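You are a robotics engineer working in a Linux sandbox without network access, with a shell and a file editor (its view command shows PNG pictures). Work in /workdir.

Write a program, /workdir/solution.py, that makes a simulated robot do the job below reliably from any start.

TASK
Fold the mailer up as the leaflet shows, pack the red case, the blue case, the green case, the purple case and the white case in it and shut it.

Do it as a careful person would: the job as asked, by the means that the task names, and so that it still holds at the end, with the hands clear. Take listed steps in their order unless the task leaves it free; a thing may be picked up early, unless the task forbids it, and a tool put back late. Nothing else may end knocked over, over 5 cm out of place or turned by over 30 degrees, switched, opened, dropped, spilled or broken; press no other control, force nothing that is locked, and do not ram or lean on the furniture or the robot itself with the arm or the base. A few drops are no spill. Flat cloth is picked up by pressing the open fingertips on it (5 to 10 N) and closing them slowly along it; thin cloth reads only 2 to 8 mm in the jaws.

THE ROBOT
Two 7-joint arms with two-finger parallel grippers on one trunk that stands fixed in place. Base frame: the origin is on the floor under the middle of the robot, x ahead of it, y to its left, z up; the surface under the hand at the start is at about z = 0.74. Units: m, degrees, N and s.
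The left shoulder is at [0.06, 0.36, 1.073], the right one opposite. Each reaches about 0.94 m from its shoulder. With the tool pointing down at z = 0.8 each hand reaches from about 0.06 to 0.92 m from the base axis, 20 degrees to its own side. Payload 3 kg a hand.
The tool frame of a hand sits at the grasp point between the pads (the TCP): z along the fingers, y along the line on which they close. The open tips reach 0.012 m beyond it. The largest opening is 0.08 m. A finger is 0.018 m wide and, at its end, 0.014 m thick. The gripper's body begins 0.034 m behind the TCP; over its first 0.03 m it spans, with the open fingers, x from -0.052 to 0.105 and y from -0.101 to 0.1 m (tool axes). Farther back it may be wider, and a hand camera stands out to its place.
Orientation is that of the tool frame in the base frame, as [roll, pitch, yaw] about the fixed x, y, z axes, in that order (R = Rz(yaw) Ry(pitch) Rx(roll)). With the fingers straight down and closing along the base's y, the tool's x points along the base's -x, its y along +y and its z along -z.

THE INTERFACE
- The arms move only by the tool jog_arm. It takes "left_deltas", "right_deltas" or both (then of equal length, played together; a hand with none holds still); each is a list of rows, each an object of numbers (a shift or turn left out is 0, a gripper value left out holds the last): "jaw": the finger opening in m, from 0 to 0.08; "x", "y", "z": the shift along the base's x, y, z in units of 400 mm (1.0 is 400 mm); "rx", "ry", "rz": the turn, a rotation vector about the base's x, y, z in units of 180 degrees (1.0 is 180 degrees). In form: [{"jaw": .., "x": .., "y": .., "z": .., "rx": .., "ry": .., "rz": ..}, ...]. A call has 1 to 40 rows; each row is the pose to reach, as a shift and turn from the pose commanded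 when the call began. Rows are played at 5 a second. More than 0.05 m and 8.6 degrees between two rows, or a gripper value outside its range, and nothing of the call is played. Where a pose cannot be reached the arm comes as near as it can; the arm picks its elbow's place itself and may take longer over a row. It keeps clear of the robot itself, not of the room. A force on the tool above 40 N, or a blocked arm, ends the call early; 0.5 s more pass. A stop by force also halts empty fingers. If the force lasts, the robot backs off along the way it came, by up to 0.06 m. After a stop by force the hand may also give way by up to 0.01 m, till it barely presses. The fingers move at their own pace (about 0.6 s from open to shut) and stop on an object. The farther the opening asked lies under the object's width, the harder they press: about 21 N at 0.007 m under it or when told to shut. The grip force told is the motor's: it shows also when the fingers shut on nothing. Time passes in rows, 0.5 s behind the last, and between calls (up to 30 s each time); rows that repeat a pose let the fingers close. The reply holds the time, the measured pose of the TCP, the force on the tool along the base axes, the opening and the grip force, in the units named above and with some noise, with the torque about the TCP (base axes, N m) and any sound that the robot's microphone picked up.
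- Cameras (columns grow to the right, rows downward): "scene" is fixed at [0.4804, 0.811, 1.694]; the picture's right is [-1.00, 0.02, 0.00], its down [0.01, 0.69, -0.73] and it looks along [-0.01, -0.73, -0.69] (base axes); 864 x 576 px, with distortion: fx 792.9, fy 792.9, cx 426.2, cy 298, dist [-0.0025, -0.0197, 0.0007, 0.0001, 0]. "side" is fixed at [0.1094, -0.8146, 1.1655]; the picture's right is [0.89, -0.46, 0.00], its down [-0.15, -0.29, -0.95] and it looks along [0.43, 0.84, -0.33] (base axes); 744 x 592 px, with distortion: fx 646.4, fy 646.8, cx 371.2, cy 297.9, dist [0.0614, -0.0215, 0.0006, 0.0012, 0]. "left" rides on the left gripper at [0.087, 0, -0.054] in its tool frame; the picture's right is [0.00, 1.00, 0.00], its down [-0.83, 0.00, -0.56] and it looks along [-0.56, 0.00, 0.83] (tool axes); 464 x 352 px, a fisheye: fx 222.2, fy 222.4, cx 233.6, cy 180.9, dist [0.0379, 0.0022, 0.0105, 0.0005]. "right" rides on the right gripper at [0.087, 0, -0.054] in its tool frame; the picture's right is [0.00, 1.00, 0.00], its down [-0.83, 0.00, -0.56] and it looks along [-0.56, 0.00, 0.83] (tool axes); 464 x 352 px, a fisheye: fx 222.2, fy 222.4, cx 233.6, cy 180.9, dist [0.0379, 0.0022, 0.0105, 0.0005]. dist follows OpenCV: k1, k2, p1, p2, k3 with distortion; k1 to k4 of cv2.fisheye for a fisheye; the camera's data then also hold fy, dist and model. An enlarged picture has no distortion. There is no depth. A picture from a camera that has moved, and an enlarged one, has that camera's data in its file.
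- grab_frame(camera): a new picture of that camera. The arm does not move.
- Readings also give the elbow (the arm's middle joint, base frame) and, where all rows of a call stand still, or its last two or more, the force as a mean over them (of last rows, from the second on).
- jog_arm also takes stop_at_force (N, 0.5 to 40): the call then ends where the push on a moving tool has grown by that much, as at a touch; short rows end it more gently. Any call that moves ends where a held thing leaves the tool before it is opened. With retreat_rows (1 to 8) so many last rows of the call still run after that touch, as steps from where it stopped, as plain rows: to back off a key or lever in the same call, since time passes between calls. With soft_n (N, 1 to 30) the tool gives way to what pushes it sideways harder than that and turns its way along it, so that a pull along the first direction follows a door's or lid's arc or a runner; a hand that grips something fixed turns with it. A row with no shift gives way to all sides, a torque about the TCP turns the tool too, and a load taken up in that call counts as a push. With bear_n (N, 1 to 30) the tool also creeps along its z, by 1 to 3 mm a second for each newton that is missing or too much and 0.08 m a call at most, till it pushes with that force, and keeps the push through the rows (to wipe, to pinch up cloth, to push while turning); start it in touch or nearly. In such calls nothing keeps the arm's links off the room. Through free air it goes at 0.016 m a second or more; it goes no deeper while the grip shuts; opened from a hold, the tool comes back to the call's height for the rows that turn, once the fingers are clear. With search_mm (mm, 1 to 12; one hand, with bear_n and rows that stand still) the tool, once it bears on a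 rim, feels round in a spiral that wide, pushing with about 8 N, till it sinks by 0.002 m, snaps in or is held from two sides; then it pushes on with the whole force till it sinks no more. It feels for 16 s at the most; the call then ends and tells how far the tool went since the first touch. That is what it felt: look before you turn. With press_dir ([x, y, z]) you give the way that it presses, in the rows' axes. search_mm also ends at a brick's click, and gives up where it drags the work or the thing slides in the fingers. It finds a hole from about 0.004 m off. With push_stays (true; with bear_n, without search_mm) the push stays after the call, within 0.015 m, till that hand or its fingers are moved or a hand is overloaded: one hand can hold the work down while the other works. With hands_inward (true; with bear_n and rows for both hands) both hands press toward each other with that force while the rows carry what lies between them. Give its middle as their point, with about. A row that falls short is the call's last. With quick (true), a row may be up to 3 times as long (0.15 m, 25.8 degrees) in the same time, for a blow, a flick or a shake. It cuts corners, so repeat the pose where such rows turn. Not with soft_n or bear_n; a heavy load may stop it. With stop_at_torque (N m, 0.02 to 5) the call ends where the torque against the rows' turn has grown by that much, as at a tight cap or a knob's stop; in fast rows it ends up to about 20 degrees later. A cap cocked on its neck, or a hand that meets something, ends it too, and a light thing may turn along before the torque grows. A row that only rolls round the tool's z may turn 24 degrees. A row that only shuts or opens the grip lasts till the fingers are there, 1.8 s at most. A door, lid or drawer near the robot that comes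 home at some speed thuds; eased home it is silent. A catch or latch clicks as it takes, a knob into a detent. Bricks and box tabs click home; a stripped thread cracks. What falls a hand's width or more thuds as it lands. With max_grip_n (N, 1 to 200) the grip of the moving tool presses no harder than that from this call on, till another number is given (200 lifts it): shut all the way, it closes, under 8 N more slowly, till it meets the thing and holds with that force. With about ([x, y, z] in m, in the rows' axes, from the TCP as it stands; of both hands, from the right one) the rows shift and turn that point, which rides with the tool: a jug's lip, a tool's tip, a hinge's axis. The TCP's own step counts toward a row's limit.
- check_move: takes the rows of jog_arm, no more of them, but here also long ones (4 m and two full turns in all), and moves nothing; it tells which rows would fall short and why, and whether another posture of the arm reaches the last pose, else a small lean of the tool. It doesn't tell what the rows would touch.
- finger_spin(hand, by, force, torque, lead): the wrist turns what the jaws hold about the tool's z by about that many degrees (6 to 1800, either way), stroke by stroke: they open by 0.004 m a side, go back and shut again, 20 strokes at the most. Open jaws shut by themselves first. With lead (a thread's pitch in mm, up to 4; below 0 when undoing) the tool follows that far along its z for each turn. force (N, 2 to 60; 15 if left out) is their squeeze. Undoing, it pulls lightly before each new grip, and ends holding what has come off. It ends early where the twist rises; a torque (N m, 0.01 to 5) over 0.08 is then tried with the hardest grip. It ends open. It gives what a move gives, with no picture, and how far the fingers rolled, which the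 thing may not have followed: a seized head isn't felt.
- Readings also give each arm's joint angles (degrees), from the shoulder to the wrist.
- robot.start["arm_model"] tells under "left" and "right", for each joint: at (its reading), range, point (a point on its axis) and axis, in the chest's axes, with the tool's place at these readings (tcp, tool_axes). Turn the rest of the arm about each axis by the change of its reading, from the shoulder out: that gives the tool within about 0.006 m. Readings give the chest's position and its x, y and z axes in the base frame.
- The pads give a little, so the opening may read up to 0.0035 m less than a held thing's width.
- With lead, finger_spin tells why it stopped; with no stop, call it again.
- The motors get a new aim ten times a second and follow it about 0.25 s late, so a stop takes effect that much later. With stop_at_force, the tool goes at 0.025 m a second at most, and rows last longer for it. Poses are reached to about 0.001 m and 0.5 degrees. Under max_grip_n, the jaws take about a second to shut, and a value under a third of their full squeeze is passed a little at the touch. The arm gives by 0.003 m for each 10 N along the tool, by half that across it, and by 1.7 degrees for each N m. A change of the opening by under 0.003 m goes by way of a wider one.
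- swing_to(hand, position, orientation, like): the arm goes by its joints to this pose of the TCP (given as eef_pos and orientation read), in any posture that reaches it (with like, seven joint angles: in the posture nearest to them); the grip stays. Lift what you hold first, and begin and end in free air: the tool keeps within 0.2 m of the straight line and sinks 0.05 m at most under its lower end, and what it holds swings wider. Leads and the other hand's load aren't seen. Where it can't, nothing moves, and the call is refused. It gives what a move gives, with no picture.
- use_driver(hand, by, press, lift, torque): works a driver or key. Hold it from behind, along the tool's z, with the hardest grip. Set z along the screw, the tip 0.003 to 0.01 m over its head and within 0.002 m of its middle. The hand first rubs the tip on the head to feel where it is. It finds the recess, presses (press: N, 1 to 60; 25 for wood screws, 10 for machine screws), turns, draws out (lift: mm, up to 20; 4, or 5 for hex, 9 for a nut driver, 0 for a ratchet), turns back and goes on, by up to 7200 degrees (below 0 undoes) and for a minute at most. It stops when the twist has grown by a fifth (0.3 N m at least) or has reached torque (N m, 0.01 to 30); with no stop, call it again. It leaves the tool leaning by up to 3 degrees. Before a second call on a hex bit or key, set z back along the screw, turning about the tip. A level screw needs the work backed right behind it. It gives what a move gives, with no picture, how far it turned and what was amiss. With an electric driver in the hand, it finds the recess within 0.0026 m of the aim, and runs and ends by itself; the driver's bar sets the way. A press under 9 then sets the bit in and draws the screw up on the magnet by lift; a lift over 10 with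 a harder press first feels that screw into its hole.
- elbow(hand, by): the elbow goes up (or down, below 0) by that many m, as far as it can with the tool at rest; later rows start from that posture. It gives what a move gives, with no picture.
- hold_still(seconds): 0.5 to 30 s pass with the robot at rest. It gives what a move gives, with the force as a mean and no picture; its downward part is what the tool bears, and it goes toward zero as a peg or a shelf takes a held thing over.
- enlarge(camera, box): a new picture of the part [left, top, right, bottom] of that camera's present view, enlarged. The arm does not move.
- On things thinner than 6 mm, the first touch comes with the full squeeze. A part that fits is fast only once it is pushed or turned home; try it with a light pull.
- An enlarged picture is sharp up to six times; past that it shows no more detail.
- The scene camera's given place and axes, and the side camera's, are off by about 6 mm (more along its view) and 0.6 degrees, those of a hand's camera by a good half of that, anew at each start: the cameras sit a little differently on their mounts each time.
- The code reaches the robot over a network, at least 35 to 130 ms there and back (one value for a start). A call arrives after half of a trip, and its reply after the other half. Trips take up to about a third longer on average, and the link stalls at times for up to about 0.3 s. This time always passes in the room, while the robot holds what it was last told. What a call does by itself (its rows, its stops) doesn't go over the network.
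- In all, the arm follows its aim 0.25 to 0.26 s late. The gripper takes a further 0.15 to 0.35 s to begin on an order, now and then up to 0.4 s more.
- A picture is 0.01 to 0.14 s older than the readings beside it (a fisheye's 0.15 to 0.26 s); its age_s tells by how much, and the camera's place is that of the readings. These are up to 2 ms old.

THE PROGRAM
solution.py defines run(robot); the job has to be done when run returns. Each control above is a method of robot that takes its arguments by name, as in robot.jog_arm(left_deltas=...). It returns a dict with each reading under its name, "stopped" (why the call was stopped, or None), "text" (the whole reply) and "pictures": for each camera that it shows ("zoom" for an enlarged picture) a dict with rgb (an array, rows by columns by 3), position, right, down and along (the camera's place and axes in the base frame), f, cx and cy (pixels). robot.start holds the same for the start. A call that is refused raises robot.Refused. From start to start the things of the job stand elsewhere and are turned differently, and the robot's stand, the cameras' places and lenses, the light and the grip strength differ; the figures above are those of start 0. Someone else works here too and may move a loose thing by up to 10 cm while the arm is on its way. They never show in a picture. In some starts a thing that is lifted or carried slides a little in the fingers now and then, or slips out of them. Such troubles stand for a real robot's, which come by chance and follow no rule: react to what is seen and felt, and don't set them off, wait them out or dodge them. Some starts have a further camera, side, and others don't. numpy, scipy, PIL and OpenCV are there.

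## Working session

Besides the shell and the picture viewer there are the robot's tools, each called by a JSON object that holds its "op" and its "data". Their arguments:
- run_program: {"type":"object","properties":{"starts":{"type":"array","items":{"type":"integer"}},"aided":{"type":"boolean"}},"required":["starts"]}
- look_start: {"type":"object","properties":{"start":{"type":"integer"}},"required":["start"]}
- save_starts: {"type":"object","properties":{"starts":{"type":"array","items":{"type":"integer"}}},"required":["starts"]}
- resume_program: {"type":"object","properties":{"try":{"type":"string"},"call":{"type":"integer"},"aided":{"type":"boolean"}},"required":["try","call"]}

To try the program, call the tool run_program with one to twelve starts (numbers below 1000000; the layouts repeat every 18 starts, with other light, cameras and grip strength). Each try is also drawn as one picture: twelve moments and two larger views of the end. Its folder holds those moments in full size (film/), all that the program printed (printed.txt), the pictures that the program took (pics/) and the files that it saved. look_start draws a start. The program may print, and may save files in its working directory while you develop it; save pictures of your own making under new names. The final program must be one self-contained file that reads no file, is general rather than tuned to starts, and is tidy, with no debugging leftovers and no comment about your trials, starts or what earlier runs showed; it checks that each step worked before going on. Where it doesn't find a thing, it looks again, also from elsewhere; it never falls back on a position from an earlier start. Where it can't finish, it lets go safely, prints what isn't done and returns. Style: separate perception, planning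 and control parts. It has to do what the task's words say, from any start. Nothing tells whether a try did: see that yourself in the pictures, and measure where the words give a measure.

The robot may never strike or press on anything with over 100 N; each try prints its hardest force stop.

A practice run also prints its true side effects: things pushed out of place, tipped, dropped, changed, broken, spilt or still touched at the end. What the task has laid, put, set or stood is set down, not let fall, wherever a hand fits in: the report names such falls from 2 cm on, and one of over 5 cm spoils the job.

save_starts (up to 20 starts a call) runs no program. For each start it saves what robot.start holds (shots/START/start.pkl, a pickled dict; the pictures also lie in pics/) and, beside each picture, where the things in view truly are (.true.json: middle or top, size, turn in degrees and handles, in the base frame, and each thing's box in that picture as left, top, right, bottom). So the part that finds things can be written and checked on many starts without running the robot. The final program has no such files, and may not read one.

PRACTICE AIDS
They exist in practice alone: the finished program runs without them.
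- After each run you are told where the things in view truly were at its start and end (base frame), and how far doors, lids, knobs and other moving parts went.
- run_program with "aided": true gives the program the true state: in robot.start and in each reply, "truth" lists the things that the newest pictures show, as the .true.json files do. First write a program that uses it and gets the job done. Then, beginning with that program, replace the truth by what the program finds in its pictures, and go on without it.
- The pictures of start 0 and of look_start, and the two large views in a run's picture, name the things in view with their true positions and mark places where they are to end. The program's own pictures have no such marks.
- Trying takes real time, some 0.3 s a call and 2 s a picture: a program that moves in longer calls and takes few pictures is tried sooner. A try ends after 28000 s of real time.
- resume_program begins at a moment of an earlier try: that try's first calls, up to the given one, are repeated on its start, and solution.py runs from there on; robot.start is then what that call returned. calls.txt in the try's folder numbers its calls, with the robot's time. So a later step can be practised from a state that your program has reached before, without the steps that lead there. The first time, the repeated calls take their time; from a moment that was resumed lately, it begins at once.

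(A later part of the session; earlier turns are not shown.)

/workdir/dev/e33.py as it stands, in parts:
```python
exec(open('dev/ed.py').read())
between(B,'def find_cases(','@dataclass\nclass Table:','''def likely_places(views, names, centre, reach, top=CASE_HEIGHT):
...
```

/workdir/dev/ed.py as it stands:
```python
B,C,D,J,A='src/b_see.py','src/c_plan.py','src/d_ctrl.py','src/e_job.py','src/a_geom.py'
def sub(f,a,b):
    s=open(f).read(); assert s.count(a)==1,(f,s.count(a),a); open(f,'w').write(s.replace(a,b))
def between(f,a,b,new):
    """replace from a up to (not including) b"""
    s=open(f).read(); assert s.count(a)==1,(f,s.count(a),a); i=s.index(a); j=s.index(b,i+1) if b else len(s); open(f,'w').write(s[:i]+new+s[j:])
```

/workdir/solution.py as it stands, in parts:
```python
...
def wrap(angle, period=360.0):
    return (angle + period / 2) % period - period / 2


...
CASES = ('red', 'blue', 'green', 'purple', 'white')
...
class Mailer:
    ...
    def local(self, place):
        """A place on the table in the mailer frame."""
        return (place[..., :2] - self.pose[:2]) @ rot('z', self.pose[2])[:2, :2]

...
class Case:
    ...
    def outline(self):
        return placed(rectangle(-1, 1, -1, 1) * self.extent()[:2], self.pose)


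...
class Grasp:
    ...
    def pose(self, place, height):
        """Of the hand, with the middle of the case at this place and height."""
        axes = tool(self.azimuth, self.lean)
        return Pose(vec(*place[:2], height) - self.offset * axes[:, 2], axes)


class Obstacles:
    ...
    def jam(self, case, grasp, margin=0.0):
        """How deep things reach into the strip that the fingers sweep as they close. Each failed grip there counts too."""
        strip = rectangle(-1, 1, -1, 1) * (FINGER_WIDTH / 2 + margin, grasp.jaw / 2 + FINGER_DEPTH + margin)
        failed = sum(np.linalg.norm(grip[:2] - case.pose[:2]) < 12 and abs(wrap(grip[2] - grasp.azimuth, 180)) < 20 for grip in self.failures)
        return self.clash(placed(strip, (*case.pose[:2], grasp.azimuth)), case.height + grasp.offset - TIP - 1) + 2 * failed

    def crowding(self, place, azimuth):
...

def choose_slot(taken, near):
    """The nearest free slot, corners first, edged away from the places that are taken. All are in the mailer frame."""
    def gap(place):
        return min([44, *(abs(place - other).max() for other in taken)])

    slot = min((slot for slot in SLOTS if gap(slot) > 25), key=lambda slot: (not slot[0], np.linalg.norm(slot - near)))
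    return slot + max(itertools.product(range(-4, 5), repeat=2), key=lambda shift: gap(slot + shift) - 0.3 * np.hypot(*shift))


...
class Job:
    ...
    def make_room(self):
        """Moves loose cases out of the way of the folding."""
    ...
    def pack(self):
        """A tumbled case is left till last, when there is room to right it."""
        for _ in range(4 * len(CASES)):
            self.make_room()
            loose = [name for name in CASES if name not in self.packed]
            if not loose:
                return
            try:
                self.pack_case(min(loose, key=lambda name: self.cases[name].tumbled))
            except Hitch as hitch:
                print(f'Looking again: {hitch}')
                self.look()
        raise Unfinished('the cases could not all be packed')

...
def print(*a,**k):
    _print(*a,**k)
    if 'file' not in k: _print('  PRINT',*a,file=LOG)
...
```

```bash
cd /workdir; ./lg 098_start70 '7' xxx | sed -n 208,262p | cut -c1-170
```

```text
556 1253s move_case<move_case |r 542,-67.7,27.4 F1,0,0 j51.9/0 w[ 0 -1  9] t90 | 
557 1255s grip<move_case |r 542,-67.8,27.2 F-0,0,0 j37.5/29 w[0 0 8] t90 | 
558 1257s move_case<move_case |r 541,-67.7,76.2 F0,0,0 j0.0/23 w[-1  0 58] t90 |  LEFT4
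559 1258s grip<release_case |r 542,-67.7,76.2 F0,-0,-0 j7.9/0 w[ 0  0 58] t90 | 
560 1260s release_case<move_case |r 541,-67.9,84.4 F-0,-1,1 j7.9/0 w[-1  0 66] t90 | 
561 1263s _cross<travel |l 38,-7.3,170.0 F0,1,-0 j80.0/0 |r 298,-26.5,169.7 F0,-0,0 j80.1/0 | 
564 1267s _cross<travel |l 35,-47.1,169.6 F-0,-0,0 j80.0/0 |r 294,-66.1,170.6 F-0,-0,0 j80.1/0 | 
  BLOCK white [541. -68.   3.] h19 tilt -90 m0.55 true tilt 90 z18 err [-1. -0.  0.] at [168. -16.]
  PRINT Looking again: LEFT4
567 1277s _cross<travel |l -130,53.1,170.0 F-0,0,0 j80.0/0 |r 130,34.1,170.2 F-0,0,0 j80.1/0 | 
  FIT 2v matched 0.97 cpu 0.2 err [ 1.3 -0.6 -0.1] w+=105/95 w-=102/93
  CASES  blue:[526. 141.] m0.87 e3.8 a-3
  CASES  green:[574. 144.] m0.90 e4.0 a-1
570 1280s _cross<travel |r 168,-16.1,85.2 F-0,0,0 j41.1/0 | 
571 1283s move_case<move_case |r 542,-68.3,28.0 F-0,1,0 j41.1/0 w[ 0  0 10] t90 | 
572 1285s grip<move_case |r 542,-68.4,27.7 F-0,-0,-0 j25.9/29 w[0 0 9] t90 | 
573 1286s move_case<move_case |r 542,-68.0,76.2 F-0,0,0 j25.9/29 w[ 0 -1  9] t90 | 
574 1288s move_case<move_case |r 597,-56.3,76.4 F0,-1,0 j25.9/29 w[0 0 9] t90 | 
575 1290s lower_case<move_case |r 597,-56.2,32.6 F-0,0,-0 j25.9/29 w[ 0  0 10] t90 | 
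576 1292s lower_case<move_case |r 597,-56.2,27.8 F-0,-0,0 j25.9/29 w[0 0 9] t90 |  touch
577 1293s grip<release_case |r 597,-56.2,27.8 F0,-0,0 j33.8/0 w[ 0  0 10] t90 | 
578 1295s release_case<move_case |r 597,-56.8,84.2 F-1,0,1 j33.8/0 w[-1  0 66] t90 | 
579 1297s _cross<travel |l 31,49.7,169.7 F1,0,0 j80.0/0 |r 290,31.3,170.7 F0,-0,-0 j80.0/0 | 
582 1301s _cross<travel |l 27,9.1,170.8 F-0,-0,0 j80.0/0 |r 287,-8.7,169.5 F0,-0,0 j80.0/0 | 
  BLOCK white [597. -56. 184.] h18 tilt -90 m0.53 true tilt 90 z18 err [0. 0. 0.] at [160.  40.]
585 1311s _cross<travel |l -147,21.6,200.8 F0,-0,-0 j80.0/0 |r 159,48.5,91.3 F-1,-0,0 j51.9/0 | 
586 1314s move_case<move_case |r 605,-55.6,33.7 F1,-1,0 j51.9/0 w[-1  0 17] t90 | 
587 1315s grip<move_case |r 605,-55.6,33.7 F-0,-0,0 j36.5/29 w[ 0  0 17] t90 | 
588 1317s move_case<move_case |r 606,-56.0,81.4 F0,0,-1 j36.5/29 w[ 0  0 17] t90 | 
589 1319s move_case<move_case |r 588,-57.7,84.1 F0,0,-0 j36.5/29 w[ 0  0 17] t29 | 
590 1322s lower_case<move_case |r 588,-57.1,40.6 F0,-0,-0 j36.5/29 w[ 0 -1 17] t29 | 
591 1324s lower_case<move_case |r 588,-57.1,35.0 F-1,-1,-0 j36.5/29 w[ 0 -1 17] t29 |  touch
592 1325s grip<release_case |r 588,-57.1,35.0 F-0,-0,0 j44.4/0 w[ 1  1 26] t0 | 
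593 1326s release_case<move_case |r 587,-57.5,84.5 F-0,-0,0 j44.4/0 w[27  2 67] t0 | 
594 1330s _cross<travel |l 30,40.2,170.9 F0,0,0 j80.0/0 |r 290,21.6,169.9 F0,-0,0 j80.1/0 | 
597 1334s _cross<travel |l 27,0.4,170.1 F-0,0,-0 j80.0/0 |r 287,-17.8,169.9 F0,0,0 j80.1/0 | 
  BLOCK white [601. -55.  -1.] h13 tilt 0 m0.57 true tilt 0 z13 err [ 0. -0.  0.] at [159.  44.]
600 1345s _cross<travel |l -149,11.9,200.8 F1,-0,2 j80.0/0 |r 158,44.2,80.1 F1,-0,-0 j52.2/0 | 
  CASES  white:[603. -56.] m0.82 e2.3 a2
602 1346s make_way<carry |l -249,18.9,200.6 F0,-0,1 j80.0/0 | 
603 1350s move_case<move_case |r 603,-55.9,22.4 F-1,-0,-0 j52.2/0 w[-1  2  9] t0 | 
604 1352s grip<move_case |r 603,-56.0,22.5 F0,-0,1 j36.4/28 w[-1  0  9] t0 | 
605 1353s move_case<move_case |r 603,-56.5,71.0 F0,-1,-0 j36.0/27 w[-2  0 23] t4 | 
606 1356s move_case<move_case |r 551,100.8,73.2 F-0,1,0 j36.0/28 w[-1  1 22] t3 |  M530.0,217.0,-88 t0
607 1358s lower_case<move_case |r 551,100.5,37.1 F0,0,1 j36.0/27 w[-1  0 22] t3 |  M530.0,219.0,-88 t0 touch
608 1361s move_case<move_case |r 603,-56.4,70.0 F-0,-1,-2 j36.0/28 w[-1  0 23] t3 | 
609 1363s lower_case<move_case |r 602,-55.9,37.1 F0,0,0 j36.0/27 w[-1  0 22] t3 |  touch
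610 1365s grip<release_case |r 602,-55.9,37.1 F0,0,0 j43.8/0 w[-3 -1 24] t0 | 
611 1366s release_case<move_case |r 603,-56.4,84.7 F0,-0,0 j43.8/0 w[-3  0 72] t0 | 
612 1370s _cross<travel |l 30,54.0,170.5 F0,0,-0 j80.0/0 |r 291,36.0,169.7 F0,-0,-0 j79.8/0 | 
615 1373s _cross<travel |l 28,14.8,170.4 F0,-0,-0 j80.0/0 |r 288,-2.8,170.0 F0,0,0 j79.8/0 | 
  BLOCK white [602. -54.  -0.] h13 tilt 0 m0.55 true tilt 0 z13 err [-1. -1.  0.] at [157.  46.]
  PRINT Looking again: something was in the way of the case
618 1383s _cross<travel |l -130,51.6,170.0 F-0,-0,-1 j80.0/0 |r 129,33.4,170.3 F-0,0,0 j79.8/0 | 
  FIT 2v matched 0.79 cpu 1.0 err [ 1.5 -1.3  0.8] w+=103/95 w-=102/93
```

```bash
cd /workdir; ./lg 098_start64 '7' xxx | grep -E 'green|PRINT|FIT| g\[|BLOCK' | cut -c1-150 | tail -60; sed -n '/^class Case/,/^def /p' src/b_see.py
```

```text
  FIT 2v matched 0.97 cpu 0.2 err [-1.5 -0.4 -0.3] w+=102/94 w-=106/94
  FIT 2v matched 0.96 cpu 0.2 err [-0.9 -0.2 -0.2] w+=103/94 w-=107/94
  CASES  green:[787. 207.] m0.83 e1.4 a0
289 674s move_case<carry |l 788,207.2,22.3 F-0,-0,1 j51.9/0 g[1 1 9] t0 | 
290 675s grip<move_case |l 788,207.3,22.3 F-0,-0,0 j36.4/27 g[1 0 9] t0 | 
291 681s move_case<carry |l 482,75.6,73.6 F-0,-0,-1 j36.4/27 g[1 0 9] t0 | 
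292 683s grip<move_case |l 482,75.4,73.6 F-0,0,0 j60.2/0 g[ -1 -13  35] t52 | 
293 684s grip<release_case |l 482,75.4,73.6 F0,0,0 j68.6/0 g[ -1 -13  35] t52 | 
294 686s release_case<move_case |l 482,75.1,86.4 F-0,-0,-1 j68.6/0 g[ -1 -12  47] t52 | 
  DROP green
  BLOCK green [484.  62.  90.] h38 tilt -57 m0.42 true tilt 52 z39 err [ 0. -1. -1.] at [-79. -12.]
  PRINT Looking again: forced drop
  FIT 2v matched 0.95 cpu 0.3 err [-1.1 -0.4 -0.3] w+=103/94 w-=107/94
306 710s move_case<move_case |l 484,62.2,60.2 F-1,-0,-1 j47.2/0 g[ 1  0 21] t52 | 
307 712s grip<move_case |l 484,62.2,60.2 F0,0,0 j36.6/27 g[ 1  0 21] t52 | 
308 713s move_case<move_case |l 484,63.4,108.7 F0,1,-0 j36.6/28 g[ 1  0 21] t52 | 
309 717s move_case<move_case |l 443,156.3,93.3 F-0,0,-0 j36.6/27 g[ 0  0 20] t52 | 
310 719s lower_case<move_case |l 443,155.7,49.8 F-1,-0,0 j36.6/27 g[ 1 -1 21] t52 | 
311 721s lower_case<move_case |l 443,155.8,43.5 F-0,-0,-1 j36.6/27 g[ 1  0 21] t52 |  touch
312 723s grip<release_case |l 444,156.5,43.3 F-0,-0,-0 j44.5/0 g[16  0 30] t0 | 
313 724s release_case<move_case |l 443,155.9,84.5 F-1,0,0 j44.5/0 g[15  1 72] t0 | 
  BLOCK green [427. 156.   3.] h13 tilt 0 m0.64 true tilt 0 z13 err [-1. -1.  0.] at [-172.  -70.]
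  CASES  green:[431. 208.] m0.83 e10.7 a0
  CASES  green:[429. 218.] m0.81 e1.6 a0
325 752s move_case<move_case |l 430,216.9,22.4 F0,1,0 j52.0/0 g[2 0 9] t0 | 
326 753s grip<move_case |l 430,217.3,22.0 F-0,0,0 j36.3/27 g[2 0 9] t0 | 
327 755s move_case<move_case |l 429,216.9,70.7 F1,-0,-0 j36.3/27 g[2 0 9] t0 | 
328 758s move_case<move_case |l 476,-61.5,72.6 F-0,-0,-0 j36.3/27 g[2 0 9] t0 | 
329 760s lower_case<move_case |l 476,-62.4,29.8 F1,-0,-0 j36.3/27 g[1 0 9] t0 | 
330 762s lower_case<move_case |l 476,-62.1,25.0 F0,-0,-0 j36.3/27 g[1 0 9] t0 |  touch
331 764s grip<release_case |l 477,-62.9,25.0 F0,-0,-0 j44.2/0 g[2 1 9] t0 | 
332 765s release_case<move_case |l 475,-62.2,85.6 F1,1,-0 j44.2/0 g[ 0  0 70] t0 | 
  FIT 2v matched 0.98 cpu 0.2 err [-1.1 -0.5 -0.2] w+=103/94 w-=108/94
  CASES  green:[473. -60.] m0.92 e2.5 a5
  CASES  green:[474. -63.] m0.91 e1.2 a6
  FIT 2v matched 0.97 cpu 0.2 err [-0.8 -0.3 -0.3] w+=104/94 w-=108/94
  CASES  green:[473. -60.] m0.91 e2.7 a5
  CASES  green:[474. -62.] m0.90 e0.6 a5
  BLOCK white [519. -90.  67.] h47 tilt 8 m0.51 true tilt 14 z47 err [-1.  0.  0.] at [73. 27.]
  PRINT Looking again: forced drop
  FIT 2v matched 0.94 cpu 0.3 err [-0.7 -0.2 -0.3] w+=104/94 w-=108/94
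  BLOCK white [517. -90.  75.] h48 tilt 3 m0.49 true tilt 13 z48 err [-1.  2. -0.] at [75. 25.]
  PRINT Looking again: the fingers did not close on the case alone
  FIT 2v matched 0.96 cpu 0.2 err [-0.6 -0.3 -0.2] w+=104/94 w-=108/94
  FIT 2v matched 0.93 cpu 0.3 err [-0.9 -0.4 -0.3] w+=104/94 w-=108/94
  CASES  green:[472. -68.] m0.86 e6.5 a-2
  BLOCK white [509. -89.  78.] h47 tilt 6 m0.55 true tilt 13 z47 err [-1.  0.  0.] at [72. 17.]
  FIT 2v matched 0.95 cpu 0.2 err [-0.9  0.  -0.2] w+=104/94 w-=108/94
  CASES  green:[472. -61.] m0.90 e3.6 a-3
  BLOCK white [511. -93.  84.] h35 tilt -17 m0.44 true tilt 28 z40 err [-0. -1. -5.] at [74. 18.]
  FIT 2v matched 0.95 cpu 0.3 err [-1.2 -0.1 -0.2] w+=104/94 w-=108/94
  CASES  green:[469. -61.] m0.71 e4.4 a-3
  BLOCK white [506. -96.  84.] h36 tilt -16 m0.46 true tilt 20 z40 err [-1. -3. -4.] at [75. 15.]
  FIT 2v matched 0.95 cpu 0.2 err [-0.8  0.1 -0.2] w+=104/94 w-=108/94
  CASES  green:[462. -67.] m0.89 e5.3 a1
  BLOCK white [498. -94.  87.] h39 tilt -13 m0.51 true tilt 17 z40 err [ 0. -2. -1.] at [75.  9.]
  BLOCK white [ 457. -186.    5.] h13 tilt 0 m0.52 true tilt 0 z13 err [-1. -0.  0.] at [170. -28.]
  FIT 2v matched 0.96 cpu 0.3 err [-1.1 -0.1 -0.2] w+=104/94 w-=108/94
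  CASES  green:[463. -59.] m0.92 e3.3 a0
class Case:
    name: str
    pose: np.ndarray        # x, y and the yaw of one of its sides
    merit: float = 0.0      # of the sighting
    height: float = CASE_HEIGHT / 2         # of its middle
    tumbled: bool = False   # it may lie any way up
    tilt: float = 0.0       # about the level axis across the yaw

    def tipped(self):
        return abs(self.tilt) > 30

    def lies_flat(self):
        return not self.tipped() and self.height < 24

    def extent(self):
        """Half of its size along the yaw, across it and upward."""
        return abs(rot('y', self.tilt)) @ HALF_CASE

    def top(self):
        return self.height + self.extent()[2]

    def outline(self):
        return placed(rectangle(-1, 1, -1, 1) * self.extent()[:2], self.pose)


def has_tint(colour, name):
```

```bash
cd /workdir; cat > dev/e47.py <<'EOF'
exec(open('dev/ed.py').read())
sub(C,'''def choose_slot(taken, near):''','''def fouls_lid(mailer, case):
    """Whether a case in the mailer stands where the flap or a wing has to go down."""
    x, y = mailer.local(case.outline()).T
    return y.min() < -43 or abs(x).max() > 84


def choose_slot(taken, near):''')
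sub(C,"itertools.product(range(-4, 5), repeat=2)","itertools.product(range(-4, 5), range(-2, 5))")
sub(J,'''        for _ in range(4 * len(CASES)):
            self.make_room()
''','''        for _ in range(4 * len(CASES)):
            self.packed = {name: place for name, place in self.packed.items() if not fouls_lid(self.mailer, self.cases[name])}
            self.make_room()
''')
EOF
python3 dev/e47.py; ./mk final; wc solution.py; awk '{ if (length($0)>140) print FILENAME": "FNR": "length($0)}' solution.py; python3 -m pyflakes solution.py 2>&1 | head; python3 - <<'EOF'
import ast,re,collections
s=open('/workdir/solution.py').read(); t=ast.parse(s)
words=collections.Counter(re.findall(r'[A-Za-z_]\w*',s))
for n in ast.walk(t):
    if isinstance(n,(ast.FunctionDef,ast.ClassDef)):
        uses=sum(1 for m in ast.walk(t) if (isinstance(m,ast.Name) and m.id==n.name) or (isinstance(m,ast.Attribute) and m.attr==n.name))
        if not uses and not n.name.startswith('__'): print('unused def',n.name)
    if isinstance(n,ast.FunctionDef):
        loads={m.id for m in ast.walk(n) if isinstance(m,ast.Name) and isinstance(m.ctx,ast.Load)}
        for a in n.args.args:
            if a.arg not in loads and a.arg!='self': print('unused arg',n.name,a.arg)
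        for m in ast.walk(n):
            if isinstance(m,ast.Name) and isinstance(m.ctx,ast.Store) and m.id not in loads and m.id!='_': print('unused var',n.name,m.id)
loads={m.id for m in ast.walk(t) if isinstance(m,ast.Name) and isinstance(m.ctx,ast.Load)}
for n in t.body:
    if isinstance(n,ast.Assign):
        for m in ast.walk(n):
            if isinstance(m,ast.Name) and isinstance(m.ctx,ast.Store) and m.id not in loads: print('unused const',m.id)
    if isinstance(n,(ast.Import,ast.ImportFrom)):
        for a in n.names:
            if (a.asname or a.name) not in loads: print('unused import',a.name)
EOF
grep -nE 'truth|open\(|pickle|start [0-9]|trial|debug' solution.py
```

```text
  2164  12470 104148 solution.py
solution.py: 1030: 142
python3.13: No module named pyflakes
unused def run
289:        trial = guess.moved(guess.pose + (0, 0, turn))
292:            if trial.folds:
293:                shape = sample(view.silhouette(trial, 1), pixels).astype(np.float32)
295:                shape = grid.mask([faces[0] for faces in trial.faces().values()]).astype(np.float32)
301:            best = score[peak], trial.moved(trial.pose + (*shift, 0))
420:        trials = [{name: wall, 'wall top': top, 'inner wall': inner} for wall in range(0, 91, 10)
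423:        trials = [{'back wall': wall, name: lid} for wall in range(10, 91, 10) for lid in range(0, 91, 10)]
425:        trials = []
427:        trials = [{name: angle} for angle in range(-44 if 'ear' in name else 0, 121, 4)]
433:    return mailer.moved(folds=max([{}, *trials], key=score))
571:def block_frames(trials):
573:    axes = Rotation.from_euler('ZY', trials[:, 3:], degrees=True).as_matrix()
574:    return axes, trials[:, :3] + UP * (abs(axes[:, 2]) @ HALF_CASE)[:, None]
584:def block_scores(views, colours, mailer, trials, blur):
585:    """For each trial, how clearly its edges show with the case's colour inside them. Lying low and on a face is likelier."""
586:    axes, middles = block_frames(trials)
607:    return total / weight - 0.002 * np.minimum(trials[:, 2], 20) - 0.09 * abs(np.sin(np.radians(2 * trials[:, 4])))
617:    trials, scores = np.concatenate(batches), np.concatenate([block_scores(views, colours, mailer, batch, 2.5) for batch in batches])
620:        trials = random.choice(trials[np.argsort(-scores)[:int(300 * spread ** 2) + 5]], 3000)
621:        trials += random.normal(0, spread * vec(5, 5, 12, 10, 25), trials.shape) * (random.random(trials.shape) < 0.6)
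622:        trials[:, 2] = np.clip(trials[:, 2], 0, 42)
623:        scores = block_scores(views, colours, mailer, trials, 0.9 + 1.5 * spread)
624:    best = trials[[scores.argmax()]]
```

```bash
cd /workdir; head -c 29500 src/b_see.py
```

```text
# ======================================================================================================================
# Perception
# ======================================================================================================================

def sample(image, pixels, border=0.0):
    """Values of an image at the given (column, row) places."""
    pixels = np.asarray(pixels, np.float32)
    grid = pixels.reshape(-1, pixels.shape[-2], 2)
    values = cv2.remap(image, grid, None, cv2.INTER_LINEAR, borderMode=cv2.BORDER_CONSTANT, borderValue=(border,) * 3)
    return values.reshape(pixels.shape[:-1] + image.shape[2:])


class View:
    """One picture of a hand camera, with the camera's place in the table frame."""

    def __init__(self, hand, picture, opening, mount, grey=None):
        self.hand, self.picture, self.mount = hand, picture, mount
        self.place = np.array(picture['position']) * 1000 - TABLE_Z * UP
        self.axes = np.array([picture[key] for key in ('right', 'down', 'along')]).T
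        self.rgb = picture['rgb'].astype(np.float32)
        self.clear = self._clear_of_hand(opening)
        self.balance(self._commonest_grey() if grey is None else grey)

    def balance(self, grey):
        """Takes the camera's colour cast out; `grey` is the table's colour."""
        self.grey = grey
        self.colour = self.rgb / grey.astype(np.float32)
        red, green, blue = np.moveaxis(self.colour, -1, 0)
        self.light = (red + green + blue) / 3
        self.brown = (red - blue) / (self.light + 20)
        self.shade = np.log(cv2.GaussianBlur(self.light, (0, 0), 0.7) + 10)
        self.card = (self.brown > 0.2) & (green > blue) & (green > 0.6 * red) & (red > green)

    def _commonest_grey(self):
        rgb = cv2.blur(self.rgb, (3, 3))[self.clear]
        tint = np.log(rgb[:, [0, 2]] + 1) - np.log(rgb[:, [1]] + 1)
        pale = (rgb.min(1) > 60) & (rgb.max(1) < 250) & (abs(tint[:, 0] - tint[:, 1]) < 0.25) & (abs(tint).max(1) < 0.2)
        red, blue = np.exp(np.median(tint[pale], 0)) if pale.any() else (1, 1)
        return vec(red, 1, blue)

    def _pixels(self, local):
        """Fisheye projection of points in the camera's axes."""
        picture = self.picture
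        radius = np.hypot(local[..., 0], local[..., 1]) + 1e-9
        angle = np.arctan2(radius, local[..., 2])
        scale = angle * np.polyval([*picture['dist'][::-1], 1], np.minimum(angle, 1.5) ** 2) / radius
        return local[..., :2] * scale[..., None] * (picture['f'], picture['fy']) + (picture['cx'], picture['cy'])

    def project(self, points, mount=None):
        """Pixels of points in the table frame. The mount is the camera's shift and turn from its given place."""
        mount = self.mount if mount is None else mount
        turn = Rotation.from_rotvec(mount[3:], degrees=True).as_matrix()
        return self._pixels(((points - self.place) @ self.axes - mount[:3]) @ turn)

    def _clear_of_hand(self, opening):
        """Pixels that show the room rather than the lens's rim, the fingers or the gripper's body."""
        rows, columns = np.indices(self.rgb.shape[:2])
        right, down = (columns - self.picture['cx']) / self.picture['f'], (rows - self.picture['cy']) / self.picture['f']
        clear = ((np.hypot(right, down) < 1.02) & (down < 0.66 - 0.24 * right ** 2)).astype(np.uint8)
        to_camera = np.array([(0, 1, 0), (-0.827, 0, -0.563), (-0.563, 0, 0.827)]).T
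        share = np.linspace(0, 1, 12)[:, None, None, None]
        for s in (1, -1):
            for section in [(-2, 14), (17, 14), (-2, -10), (19, -10)], [(-2, -8), (20, -4), (0, -36), (42, -36)]:
                corners = np.array([(x, s * (opening / 2 + y), z) for x in (-12, 12) for y, z in section])
                points = (corners[:, None] * share + corners[None] * (1 - share)).reshape(-1, 3)
                pixels = self._pixels((points - (87, 0, -54)) @ to_camera)
                cv2.fillConvexPoly(clear, cv2.convexHull(pixels.astype(np.int32)), 0)
        return ndimage.binary_erosion(clear, iterations=3)

    def shows(self, pixels):
        return sample(self.clear.astype(np.float32), pixels) > 0.99

    def silhouette(self, mailer, zoom=2):
        """Mask of the mailer as this camera would see it, `zoom` times finer than the picture."""
        mask = np.zeros(np.multiply(self.clear.shape, zoom), np.uint8)
        share = np.linspace(0, 1, 8, endpoint=False)[None, :, None]
        for lower, upper in mailer.faces().values():
            rings = [(face[:, None] * (1 - share) + np.roll(face, -1, 0)[:, None] * share).reshape(-1, 3) for face in (lower, upper)]
            lower, upper = np.round(((self.project(np.array(rings)) + 0.5) * zoom - 0.5) * 8).astype(np.int32)
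            strips = np.stack([lower, np.roll(lower, -1, 0), np.roll(upper, -1, 0), upper], 1)
            for polygons in [lower], [upper], strips[::2], strips[1::2]:
                cv2.fillPoly(mask, list(polygons), 1, shift=3)
        return mask


class Grid:
    """A top view of a part of the table: rows go along x, columns along y."""

    def __init__(self, low, high, cell):
        self.low, self.cell = np.array(low, float), cell
        self.shape = tuple(np.ceil((np.array(high) - self.low) / cell).astype(int))
        self.points = np.moveaxis(np.mgrid[:self.shape[0], :self.shape[1]], 0, -1) * cell + self.low

    def mask(self, polygons):
        mask = np.zeros(self.shape, np.uint8)
        for polygon in polygons:
            cv2.fillPoly(mask, [np.round((polygon[:, :2] - self.low)[:, ::-1] / self.cell * 8).astype(np.int32)], 1, shift=3)
        return mask.astype(bool)

    def value(self, image, points):
        return ndimage.map_coordinates(image, np.moveaxis((points - self.low) / self.cell, -1, 0), order=1, mode='nearest')


def search_mailer(views, guess, turns):
    """Rough search of the whole table for the card's shape, trying the guess turned by each of `turns`."""
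    grid = Grid((150, -600), (1100, 600), 4.0)
    seen = []
    for view in views:
        pixels = view.project(at_height(grid.points, CARD))
        seen.append((view, pixels, (sample(view.card.astype(np.float32), pixels) - 0.5) * view.shows(pixels)))
    best = -np.inf, guess
    for turn in turns:
        trial = guess.moved(guess.pose + (0, 0, turn))
        score = 0
        for view, pixels, evidence in seen:
            if trial.folds:
                shape = sample(view.silhouette(trial, 1), pixels).astype(np.float32)
            else:
                shape = grid.mask([faces[0] for faces in trial.faces().values()]).astype(np.float32)
            template = 2 * shape - cv2.dilate(shape, np.ones((13, 13)))
            score = score + np.fft.irfft2(np.fft.rfft2(evidence) * np.conj(np.fft.rfft2(template)), grid.shape)
        peak = np.unravel_index(np.argmax(score), grid.shape)
        if score[peak] > best[0]:
            shift = wrap(np.array(peak), np.array(grid.shape)) * grid.cell
            best = score[peak], trial.moved(trial.pose + (*shift, 0))
    return best[1]


class Rims:
    """Points along the edges of both faces of all panels."""

    def __init__(self):
        self.parts = {}
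        for name, panel in PANELS.items():
            points, directions = panel.rim()
            self.parts[name] = np.concatenate([[at_height(points + step * directions, z) for step in (0, 1)] for z in (0, CARD)], 1)
        self.owner = np.concatenate([[name] * part.shape[1] for name, part in self.parts.items()])

    def of(self, mailer):
        """The points in the table frame, and as many again 1 mm farther along their edges."""
        frames = mailer.frames()
        return np.concatenate([part @ frames[name][0].T + frames[name][1] for name, part in self.parts.items()], 1)


RIMS = Rims()


def match_edges(view, mailer, reach):
    """Pairs the points on the mailer's expected outline with the card's edge in the picture, up to `reach` pixels off.

    Returns the points' numbers, the outline's normals, the edge's pixels, and how many points should have shown."""
    pixels, ahead = view.project(RIMS.of(mailer))
    along = (ahead - pixels) / (np.linalg.norm(ahead - pixels, axis=1, keepdims=True) + 1e-9)
    normals = along[:, ::-1] * (1, -1)
    mask = view.silhouette(mailer)

    def covered(offsets):
        return sample(mask, (pixels[:, None] + normals[:, None] * np.array(offsets)[:, None] + 0.5) * 2 - 0.5) > 0

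    normals[covered([1.0])[:, 0]] *= -1
    inner, outer = covered([-0.8, -2.5]), covered([0.9, 2, 3.5, 5])
    offsets = np.arange(-reach - 2, reach + 2.1, 0.5)
    lines = pixels[:, None] + normals[:, None] * offsets[:, None]
    usable = np.flatnonzero(inner.all(1) & ~outer.any(1) & view.shows(lines[:, abs(offsets) < 4]).all(1))
    if not len(usable):
        return usable, normals[usable], pixels[usable], 0
    lines, normals = lines[usable], normals[usable]
    brown = sum(sample(view.brown, lines + along[usable, None] * k) for k in (-1, 0, 1)) / 3
    drop = -ndimage.gaussian_filter1d(brown, 1.5, axis=1, order=1)
    inside, outside = np.roll(brown, 4, 1), np.roll(brown, -4, 1)
    good = (inside > 0.2) & (inside < 0.95) & (abs(outside) < 0.2) & (abs(offsets) <= reach) & view.shows(lines)
    merit = np.where(good, drop * (1 - 0.5 * (offsets / reach) ** 2), 0)
    rows, peak = np.arange(len(usable)), np.clip(merit.argmax(1), 1, len(offsets) - 2)
    before, top, after = (drop[rows, peak + k] for k in (-1, 0, 1))
    fine = np.clip((after - before) / (2 * np.maximum(2 * top - before - after, 1e-6)), -1, 1)
    edges = lines[rows, peak] + normals * fine[:, None] * 0.5
    found = merit[rows, peak] > 0.015
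    return usable[found], normals[found], edges[found], len(usable)


@dataclass
class Fit:
    mailer: Mailer
    mounts: dict
    matched: float          # share of the expected outline that was found in its place
    spread: np.ndarray      # standard deviations of x, y and yaw


def fit_mailer(views, guess, loose=None, calibrate=False, reaches=(12, 8, 5, 3, 3)):
    """Fits the mailer's outline to the pictures. `loose` tells for each uncertain fold how far off it may be.

    With `calibrate`, the cameras' mounts are fitted too."""
    loose = loose or {}
    hands = sorted({view.hand for view in views}) if calibrate else []
    mounts = {view.hand: view.mount for view in views}
    prior = np.concatenate([guess.pose, [guess.folds.get(name, 0) for name in loose], np.zeros(6 * len(hands)), [-0.3]])
    leeway = np.concatenate([[30, 30, 15], list(loose.values()), *[[3.5, 3.5, 4, 0.35, 0.35, 0.35]] * len(hands), [0.1]])

    def unpack(x):
        fitted = x[3 + len(loose):-1].reshape(-1, 6)
        return guess.moved(x[:3], dict(zip(loose, x[3:]))), {**mounts, **dict(zip(hands, fitted))}

    def misfit(x, matches):
        mailer, mount = unpack(x)
        points = RIMS.of(mailer)[0]
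        return np.concatenate([((view.project(points[index], mount[view.hand]) - edges) * normals).sum(1) + x[-1]
                               for view, (index, normals, edges, _) in zip(views, matches)])

    x = prior.copy()
    for reach in reaches:
        mailer, mount = unpack(x)
        for view in views:
            view.mount = mount[view.hand]
        matches = [match_edges(view, mailer, reach) for view in views]
        errors = misfit(x, matches)
        slopes = np.stack([(misfit(x + 0.01 * step, matches) - errors) / 0.01 for step in np.eye(len(x))], 1)
        step = np.zeros(len(x))
        for width in np.geomspace(reach, reach / 4, 5):
            weights = 0.3 / (1 + ((errors + slopes @ step) / width) ** 2) ** 2
            normal = slopes.T * weights @ slopes + np.diag(leeway ** -2.0)
            step = -np.linalg.solve(normal, slopes.T * weights @ errors + (x - prior) / leeway ** 2)
        x = x + step
    expected = sum(match[3] for match in matches)
    errors = misfit(x, matches)
    return Fit(*unpack(x), (abs(errors) < 1.5).sum() / max(expected, 30), np.sqrt(np.diag(np.linalg.inv(normal))[:3]))


def likeness(view, mailer):
    """How well the mailer's outline covers the card in a picture, and its raised rims lie on edges."""
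    points = RIMS.of(mailer)
    pixels, ahead = view.project(points[:, points[0, :, 2] > 8]) if points[0, :, 2].max() > 8 else view.project(points[:, :1])
    normals = (ahead - pixels)[:, ::-1] * (1, -1) / (np.linalg.norm(ahead - pixels, axis=1, keepdims=True) + 1e-9)
    across = sample(view.shade, pixels[:, None] + normals[:, None] * np.arange(-2, 3)[:, None])
    contrast = np.minimum(abs(across[:, 2:] - across[:, :-2]).max(1), 0.3)
    return ((view.card - 0.5) * view.clear * view.silhouette(mailer, 1)).sum() + 8 * (contrast - 0.13) @ view.shows(pixels)


OPEN_LIDS = [{'back wall': 50, 'lid': 38}, {'back wall': 26, 'lid': 2}]      # where a lid that is let go springs back to


def best_fold(views, mailer, name):
    """The mailer with a fold, and those that go with it, as the pictures show them best; in doubt it stays as it is."""
    if name == 'front wall':
        trials = [{name: wall, 'wall top': top, 'inner wall': inner} for wall in range(0, 91, 10)
                  for top, inner in ((0, 0), (25, 0), (50, 0), (70, 0), (55, 45), (82, 97))]
    elif name == 'lid':
        trials = [{'back wall': wall, name: lid} for wall in range(10, 91, 10) for lid in range(0, 91, 10)]
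    elif name in ('wall top', 'inner wall') or name == 'back wall' and mailer.folds.get('lid'):
        trials = []
    else:
        trials = [{name: angle} for angle in range(-44 if 'ear' in name else 0, 121, 4)]

    def score(folds):
        change = sum(abs(angle - mailer.folds.get(name, 0)) for name, angle in folds.items())
        return sum(likeness(view, mailer.moved(folds=folds)) for view in views) - 0.5 * change

    return mailer.moved(folds=max([{}, *trials], key=score))


def refit_mailer(views, guess, unsure, turn):
    """Fits a mailer that may have been shifted and turned by up to `turn`, and whose `unsure` folds may be at any angle."""
    loose = {**{name: 3 for name, angle in guess.folds.items() if angle}, **dict.fromkeys(unsure, 8)}
    shapes = [guess] + [guess.moved(folds=folds) for folds in OPEN_LIDS if 'lid' in unsure]
    fits = []
    for search, shape in itertools.product((False, True), shapes):
        fit = fit_mailer(views, search_mailer(views, shape, range(-turn, turn + 1, 6)) if search else shape, loose)
        if unsure:
            mailer = shape.moved(fit.mailer.pose)
            for name in unsure:
                mailer = best_fold(views, mailer, name)
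            fit = fit_mailer(views, mailer, loose, reaches=(6, 4, 3))
        fits.append(fit)
        if fit.matched > 0.8:
            break
    return max(fits, key=lambda fit: fit.matched)


@dataclass
class Case:
    name: str
    pose: np.ndarray        # x, y and the yaw of one of its sides
    merit: float = 0.0      # of the sighting
    height: float = CASE_HEIGHT / 2         # of its middle
    tumbled: bool = False   # it may lie any way up
    tilt: float = 0.0       # about the level axis across the yaw

    def tipped(self):
        return abs(self.tilt) > 30

    def lies_flat(self):
        return not self.tipped() and self.height < 24

    def extent(self):
        """Half of its size along the yaw, across it and upward."""
        return abs(rot('y', self.tilt)) @ HALF_CASE

    def top(self):
        return self.height + self.extent()[2]

    def outline(self):
        return placed(rectangle(-1, 1, -1, 1) * self.extent()[:2], self.pose)


def has_tint(colour, name):
    """Pixels of the named case's hue."""
    red, green, blue = np.moveaxis(colour + 4, -1, 0)
    if name == 'red':
        return (red > 1.7 * green) & (red > 1.5 * blue) & (blue > 0.75 * green)
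    if name == 'blue':
        return (blue > 1.4 * green) & (blue > 1.45 * red) & (green > 0.85 * red)
    if name == 'green':
        return (green > 1.4 * red) & (green > 1.15 * blue)
    if name == 'purple':
        return (blue > 1.35 * green) & (red > 1.18 * green) & (blue > red)
    return (np.ptp(colour, axis=-1) < 0.22 * green) & (green > 45)


class TopView:
    """A picture redrawn from above at the height of the cases' tops."""

    def __init__(self, view, grid, top):
        pixels = view.project(at_height(grid.points, top))
        self.grid, self.colour, self.shown = grid, sample(view.colour, pixels), view.shows(pixels)
        rays = at_height(grid.points, top) - view.place
        self.grain = (rays ** 2).sum(-1) / abs(rays[..., 2]) / view.picture['f']

    def ring_score(self, name):
        """How well each cell matches the gold ring in the middle of the named case's top."""
        red, green, blue = np.moveaxis(self.colour, -1, 0)
        gold = np.ascontiguousarray({'white': red - blue, 'green': red}.get(name, green))
        half, span = round(11 / self.grid.cell), round(28 / self.grid.cell) | 1
        radius = np.hypot(*np.mgrid[-half:half + 1, -half:half + 1]) * self.grid.cell
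        blur = 0.5 + 0.8 * min(self.grain[self.shown].mean(), 1.8) if self.shown.any() else 1
        template = np.exp(-0.5 * ((radius - 5.6) / blur) ** 2).astype(np.float32)
        match = np.pad(cv2.matchTemplate(gold, template, cv2.TM_CCOEFF_NORMED), half)
        tinted = cv2.blur((has_tint(self.colour, name) & self.shown).astype(np.float32), (span, span))
        return np.clip(match, 0, 1) * np.clip(2.5 * tinted - 0.4, 0, 1) * self.shown

    def square(self, centre):
        """The yaw of a case's top round a centre, and how clearly its sides show (0 to 1)."""
        yaws = np.arange(-45, 45)
        side = np.stack(np.meshgrid(np.arange(14, 22.1, 0.5), np.arange(-13, 14), indexing='ij'), -1)
        points = np.array([[placed(side, (*centre, yaw + quarter)) for quarter in (0, 90, 180, 270)] for yaw in yaws])
        profile = sample(np.log(self.colour + 10), (points - self.grid.low)[..., ::-1] / self.grid.cell).mean(3)
        steps = np.linalg.norm(profile[:, :, 3:] - profile[:, :, :-3], axis=-1).max(2)
        strength = ndimage.gaussian_filter1d(np.sqrt(steps).sum(1), 2, mode='wrap')
        return yaws[strength.argmax()], min(1.0, 4 * (1 - strength.min() / (strength.max() + 1e-9)))


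def measure_case(view, name, place, top):
    """The case near a place in one picture, and the picture's grain there in mm."""
    above = TopView(view, Grid(place - 36, place + 36, 0.5), top)
    score = above.ring_score(name) * (np.linalg.norm(above.grid.points - place, axis=-1) < 10)
    centre = above.grid.points[np.unravel_index(score.argmax(), score.shape)] if score.any() else place
    yaw, clearness = above.square(centre)
    return Case(name, vec(*centre, yaw), score.max() * clearness, top - CASE_HEIGHT / 2), above.grain.mean()


def least_merit(name, grain):
    """Coarse pictures mislead more easily, and printed paper can pass for the white case."""
    return np.interp(grain, (1, 1.5), (0.68, 0.79)) if name == 'white' else np.interp(grain, (2.5, 3.5), (0.55, 0.68))


def likely_places(views, names, centre, reach, top=CASE_HEIGHT):
    """For each named case, the three places within reach of a centre that look most like it."""
    grid = Grid(centre - reach - 20, centre + reach + 20, 1.25)
    tops = [TopView(view, grid, top) for view in views]
    places = {}
    for name in names:
        votes = sum(ndimage.maximum_filter(above.ring_score(name), 3) ** 4 for above in tops)
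        votes = ndimage.gaussian_filter(votes, 1)
        peaks = (votes == ndimage.maximum_filter(votes, 25)) & (votes > 0.03)
        places[name] = grid.points[peaks][np.argsort(-votes[peaks])[:3]]
    return places


def find_cases(views, names, centre, reach, top=CASE_HEIGHT):
    """Those of the named cases that show within reach of a centre."""
    found = {}
    for name, places in likely_places(views, names, centre, reach, top).items():
        best = 0.0
        for place in places:
            sightings = [(case, grain) for case, grain in (measure_case(view, name, place, top) for view in views)
                         if case.merit > least_merit(name, grain)]
            trust = sum(case.merit ** 2 for case, _ in sightings)
            if trust > best:
                best, found[name] = trust, max(sightings, key=lambda pair: pair[0].merit ** 2 / pair[1])[0]
    return found


CORNERS = np.array(list(itertools.product((-1, 1), repeat=3)))
EDGES = np.array([pair for pair in itertools.combinations(range(8), 2) if (CORNERS[pair[0]] != CORNERS[pair[1]]).sum() == 1])


def block_frames(trials):
    """Axes and middles of cases given as rows of x, y, height of the lowest edge, yaw and tilt."""
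    axes = Rotation.from_euler('ZY', trials[:, 3:], degrees=True).as_matrix()
    return axes, trials[:, :3] + UP * (abs(axes[:, 2]) @ HALF_CASE)[:, None]


def block_colour(view, name):
    """Pixels of a case's colour, on any of its faces. The white one is a little warmer than the table."""
    colour = cv2.GaussianBlur(view.colour, (0, 0), 0.8)
    warm = (colour[..., 0] > 1.03 * colour[..., 2]) | (view.rgb.max(2) > 250) | (name != 'white')
    return cv2.morphologyEx((has_tint(colour, name) & warm).astype(np.float32), cv2.MORPH_CLOSE, np.ones((5, 5)))


def block_scores(views, colours, mailer, trials, blur):
    """For each trial, how clearly its edges show with the case's colour inside them. Lying low and on a face is likelier."""
    axes, middles = block_frames(trials)
    corners = middles[:, None] + CORNERS * HALF_CASE @ axes.transpose(0, 2, 1)
    shares = np.float32((0.2, 0.4, 0.6, 0.8))[:, None, None, None]
    spots = corners[:, EDGES[:, 0]] * (1 - shares) + corners[:, EDGES[:, 1]] * shares
    total, weight = 0, 150
    for view, colour in zip(views, colours):
        eye = np.einsum('nij,ni->nj', axes, view.place - middles)
        facing = (CORNERS[EDGES].mean(1) * eye[:, None] > HALF_CASE).any(2)
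        pixels = view.project(corners).astype(np.float32)
        start, along = pixels[:, EDGES[:, 0]], pixels[:, EDGES[:, 1]] - pixels[:, EDGES[:, 0]]
        length = np.linalg.norm(along, axis=2)
        across = blur * along[..., ::-1] * np.float32((1, -1)) / (length[..., None] + 1e-6)
        shade = np.log(cv2.GaussianBlur(view.colour, (0, 0), blur) + 10)
        points = start + shares * along
        visible = ~mailer.hides(spots, view.place)
        steps = (sample(shade, points + across) - sample(shade, points - across)) * visible[..., None]
        contrast = np.linalg.norm(steps.sum(0), axis=2) / np.maximum(visible.sum(0), 1)
        inside = (sample(colour, 0.7 * points + 0.3 * pixels.mean(1, keepdims=True)) * visible).mean(0)
        counts = length * facing * view.shows(start + along / 2)
        total = total + (counts * inside * contrast / (contrast + 0.15)).sum(1)
        weight = weight + (counts * visible.mean(0)).sum(1)
    return total / weight - 0.002 * np.minimum(trials[:, 2], 20) - 0.09 * abs(np.sin(np.radians(2 * trials[:, 4])))


def fit_block(views, mailer, name, places):
    """A case that lies any way up near one of the places, by its shape and colour alone; None if nothing resembles it."""
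    if not len(places):
        return None
    colours = [block_colour(view, name) for view in views]
    shapes = [(bottom, yaw, tilt) for bottom, tilt in ((1, 0), (1, 90), (33, 0)) for yaw in range(0, 90 + tilt, 15)]
    batches = [np.hstack([places, np.tile(shape, (len(places), 1))]) for shape in shapes]
    trials, scores = np.concatenate(batches), np.concatenate([block_scores(views, colours, mailer, batch, 2.5) for batch in batches])
    random = np.random.default_rng(0)
    for spread in np.geomspace(1, 0.1, 12):
        trials = random.choice(trials[np.argsort(-scores)[:int(300 * spread ** 2) + 5]], 3000)
        trials += random.normal(0, spread * vec(5, 5, 12, 10, 25), trials.shape) * (random.random(trials.shape) < 0.6)
        trials[:, 2] = np.clip(trials[:, 2], 0, 42)
        scores = block_scores(views, colours, mailer, trials, 0.9 + 1.5 * spread)
    best = trials[[scores.argmax()]]
    x, y, height = block_frames(best)[1][0]
    return Case(name, vec(x, y, best[0, 3]), scores.max(), height, True, wrap(best[0, 4], 180)) if scores.max() > 0.22 else None


@dataclass
class Table:
    grid: Grid
    free: np.ndarray        # cells of bare table, or under the mailer or a case
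    edge: np.ndarray        # a point of the near edge, and the bearing from there into the table

    def depth(self, points):
        """How far points lie behind the near edge."""
        return (points - self.edge[:2]) @ heading(self.edge[2])

    def places_near(self, centre, reach):
        places = self.grid.points[::2, ::2][self.free[::2, ::2]]
        return places[np.linalg.norm(places - centre, axis=1) < reach]


def fit_edge(points):
    """The line that most of the points lie on, as a point and the bearing of its normal; None unless it stands out."""
    def support(points):
        lines = []
        for angle in np.arange(-12, 12.1, 0.25):
            votes = np.convolve(np.histogram(points @ heading(angle), np.arange(1000) - 0.5)[0], np.bartlett(9), 'same')
            lines.append((votes.max(), votes.argmax(), angle))
        return max(lines)

    votes, depth, angle = support(points)
    rival = support(points[abs(points @ heading(angle) - depth) > 12])[0]
    return vec(*heading(angle) * depth, angle) if votes > max(120, 2 * rival) else None


def map_table(views, mailer, cases):
    """Finds the bare table as the smooth grey region round the mailer, and its near edge as the line on which all views agree."""
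    grid = Grid((200, -600), (1100, 600), 3.0)
    blank = grid.mask([faces[0] for faces in mailer.faces().values()])
    away = ndimage.distance_transform_edt(~blank) * grid.cell
    seeds = (away > 9) & (away < 40) & (grid.points[..., 0] > mailer.pose[0])
    free, borders = np.zeros(grid.shape, bool), []
    for view in views:
        shade = np.log(cv2.GaussianBlur(view.colour, (0, 0), 0.8) + 10)
        slope = np.hypot(*np.gradient(shade.mean(2)))
        labels, count = ndimage.label(ndimage.binary_opening((slope < 0.035) & (np.ptp(shade, axis=2) < 0.17) & view.clear))
        pixels = view.project(at_height(grid.points, 0))
        regions = ndimage.map_coordinates(labels, np.moveaxis(pixels[..., ::-1], -1, 0), order=0)
        bare = (np.bincount(regions[seeds], minlength=count + 1) > 40)[regions] & (regions > 0)
        free |= bare
        step = abs(np.gradient(sample(view.shade, pixels), axis=0))
        border = (step > 0.04) & (step == ndimage.maximum_filter1d(step, 7, 0)) & np.roll(bare, -4, 0) & np.roll(view.shows(pixels), 2, 0)
        borders.append(grid.points[border & (away > 12) & (grid.points[..., 0] < mailer.pose[0])])
    edge = fit_edge(np.concatenate(borders))
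    if edge is None:
        return None
    table = Table(grid, free, edge)
    loose = blank | grid.mask([case.outline() for case in cases])
    free |= ndimage.distance_transform_edt(~loose) * grid.cell < 8
    table.free = ndimage.binary_closing(free, iterations=5) & (table.depth(grid.points) > 0)
    return table
```

```bash
cd /workdir; sed -i -E 's/\btrials\b/options/g; s/\btrial\b/option/g' src/b_see.py; cat > dev/e48.py <<'EOF'
exec(open('dev/ed.py').read())
sub(C,'''        failed = sum(np.linalg.norm(grip[:2] - case.pose[:2]) < 12 and abs(wrap(grip[2] - grasp.azimuth, 180)) < 20 for grip in self.failures)
''','''        failed = sum(np.linalg.norm(grip[:2] - case.pose[:2]) < 12 and abs(wrap(grip[2] - grasp.azimuth, 180)) < 20
                     for grip in self.failures)
''')
EOF
python3 dev/e48.py; ./mk final; awk '{ if (length($0)>140) print FILENAME": "FNR": "length($0)}' solution.py; cp solution.py dev/final_v2.py; rm -rf dev/src_v2; cp -r src dev/src_v2; python3 -c "import solution"
```

```text
(no output)
```

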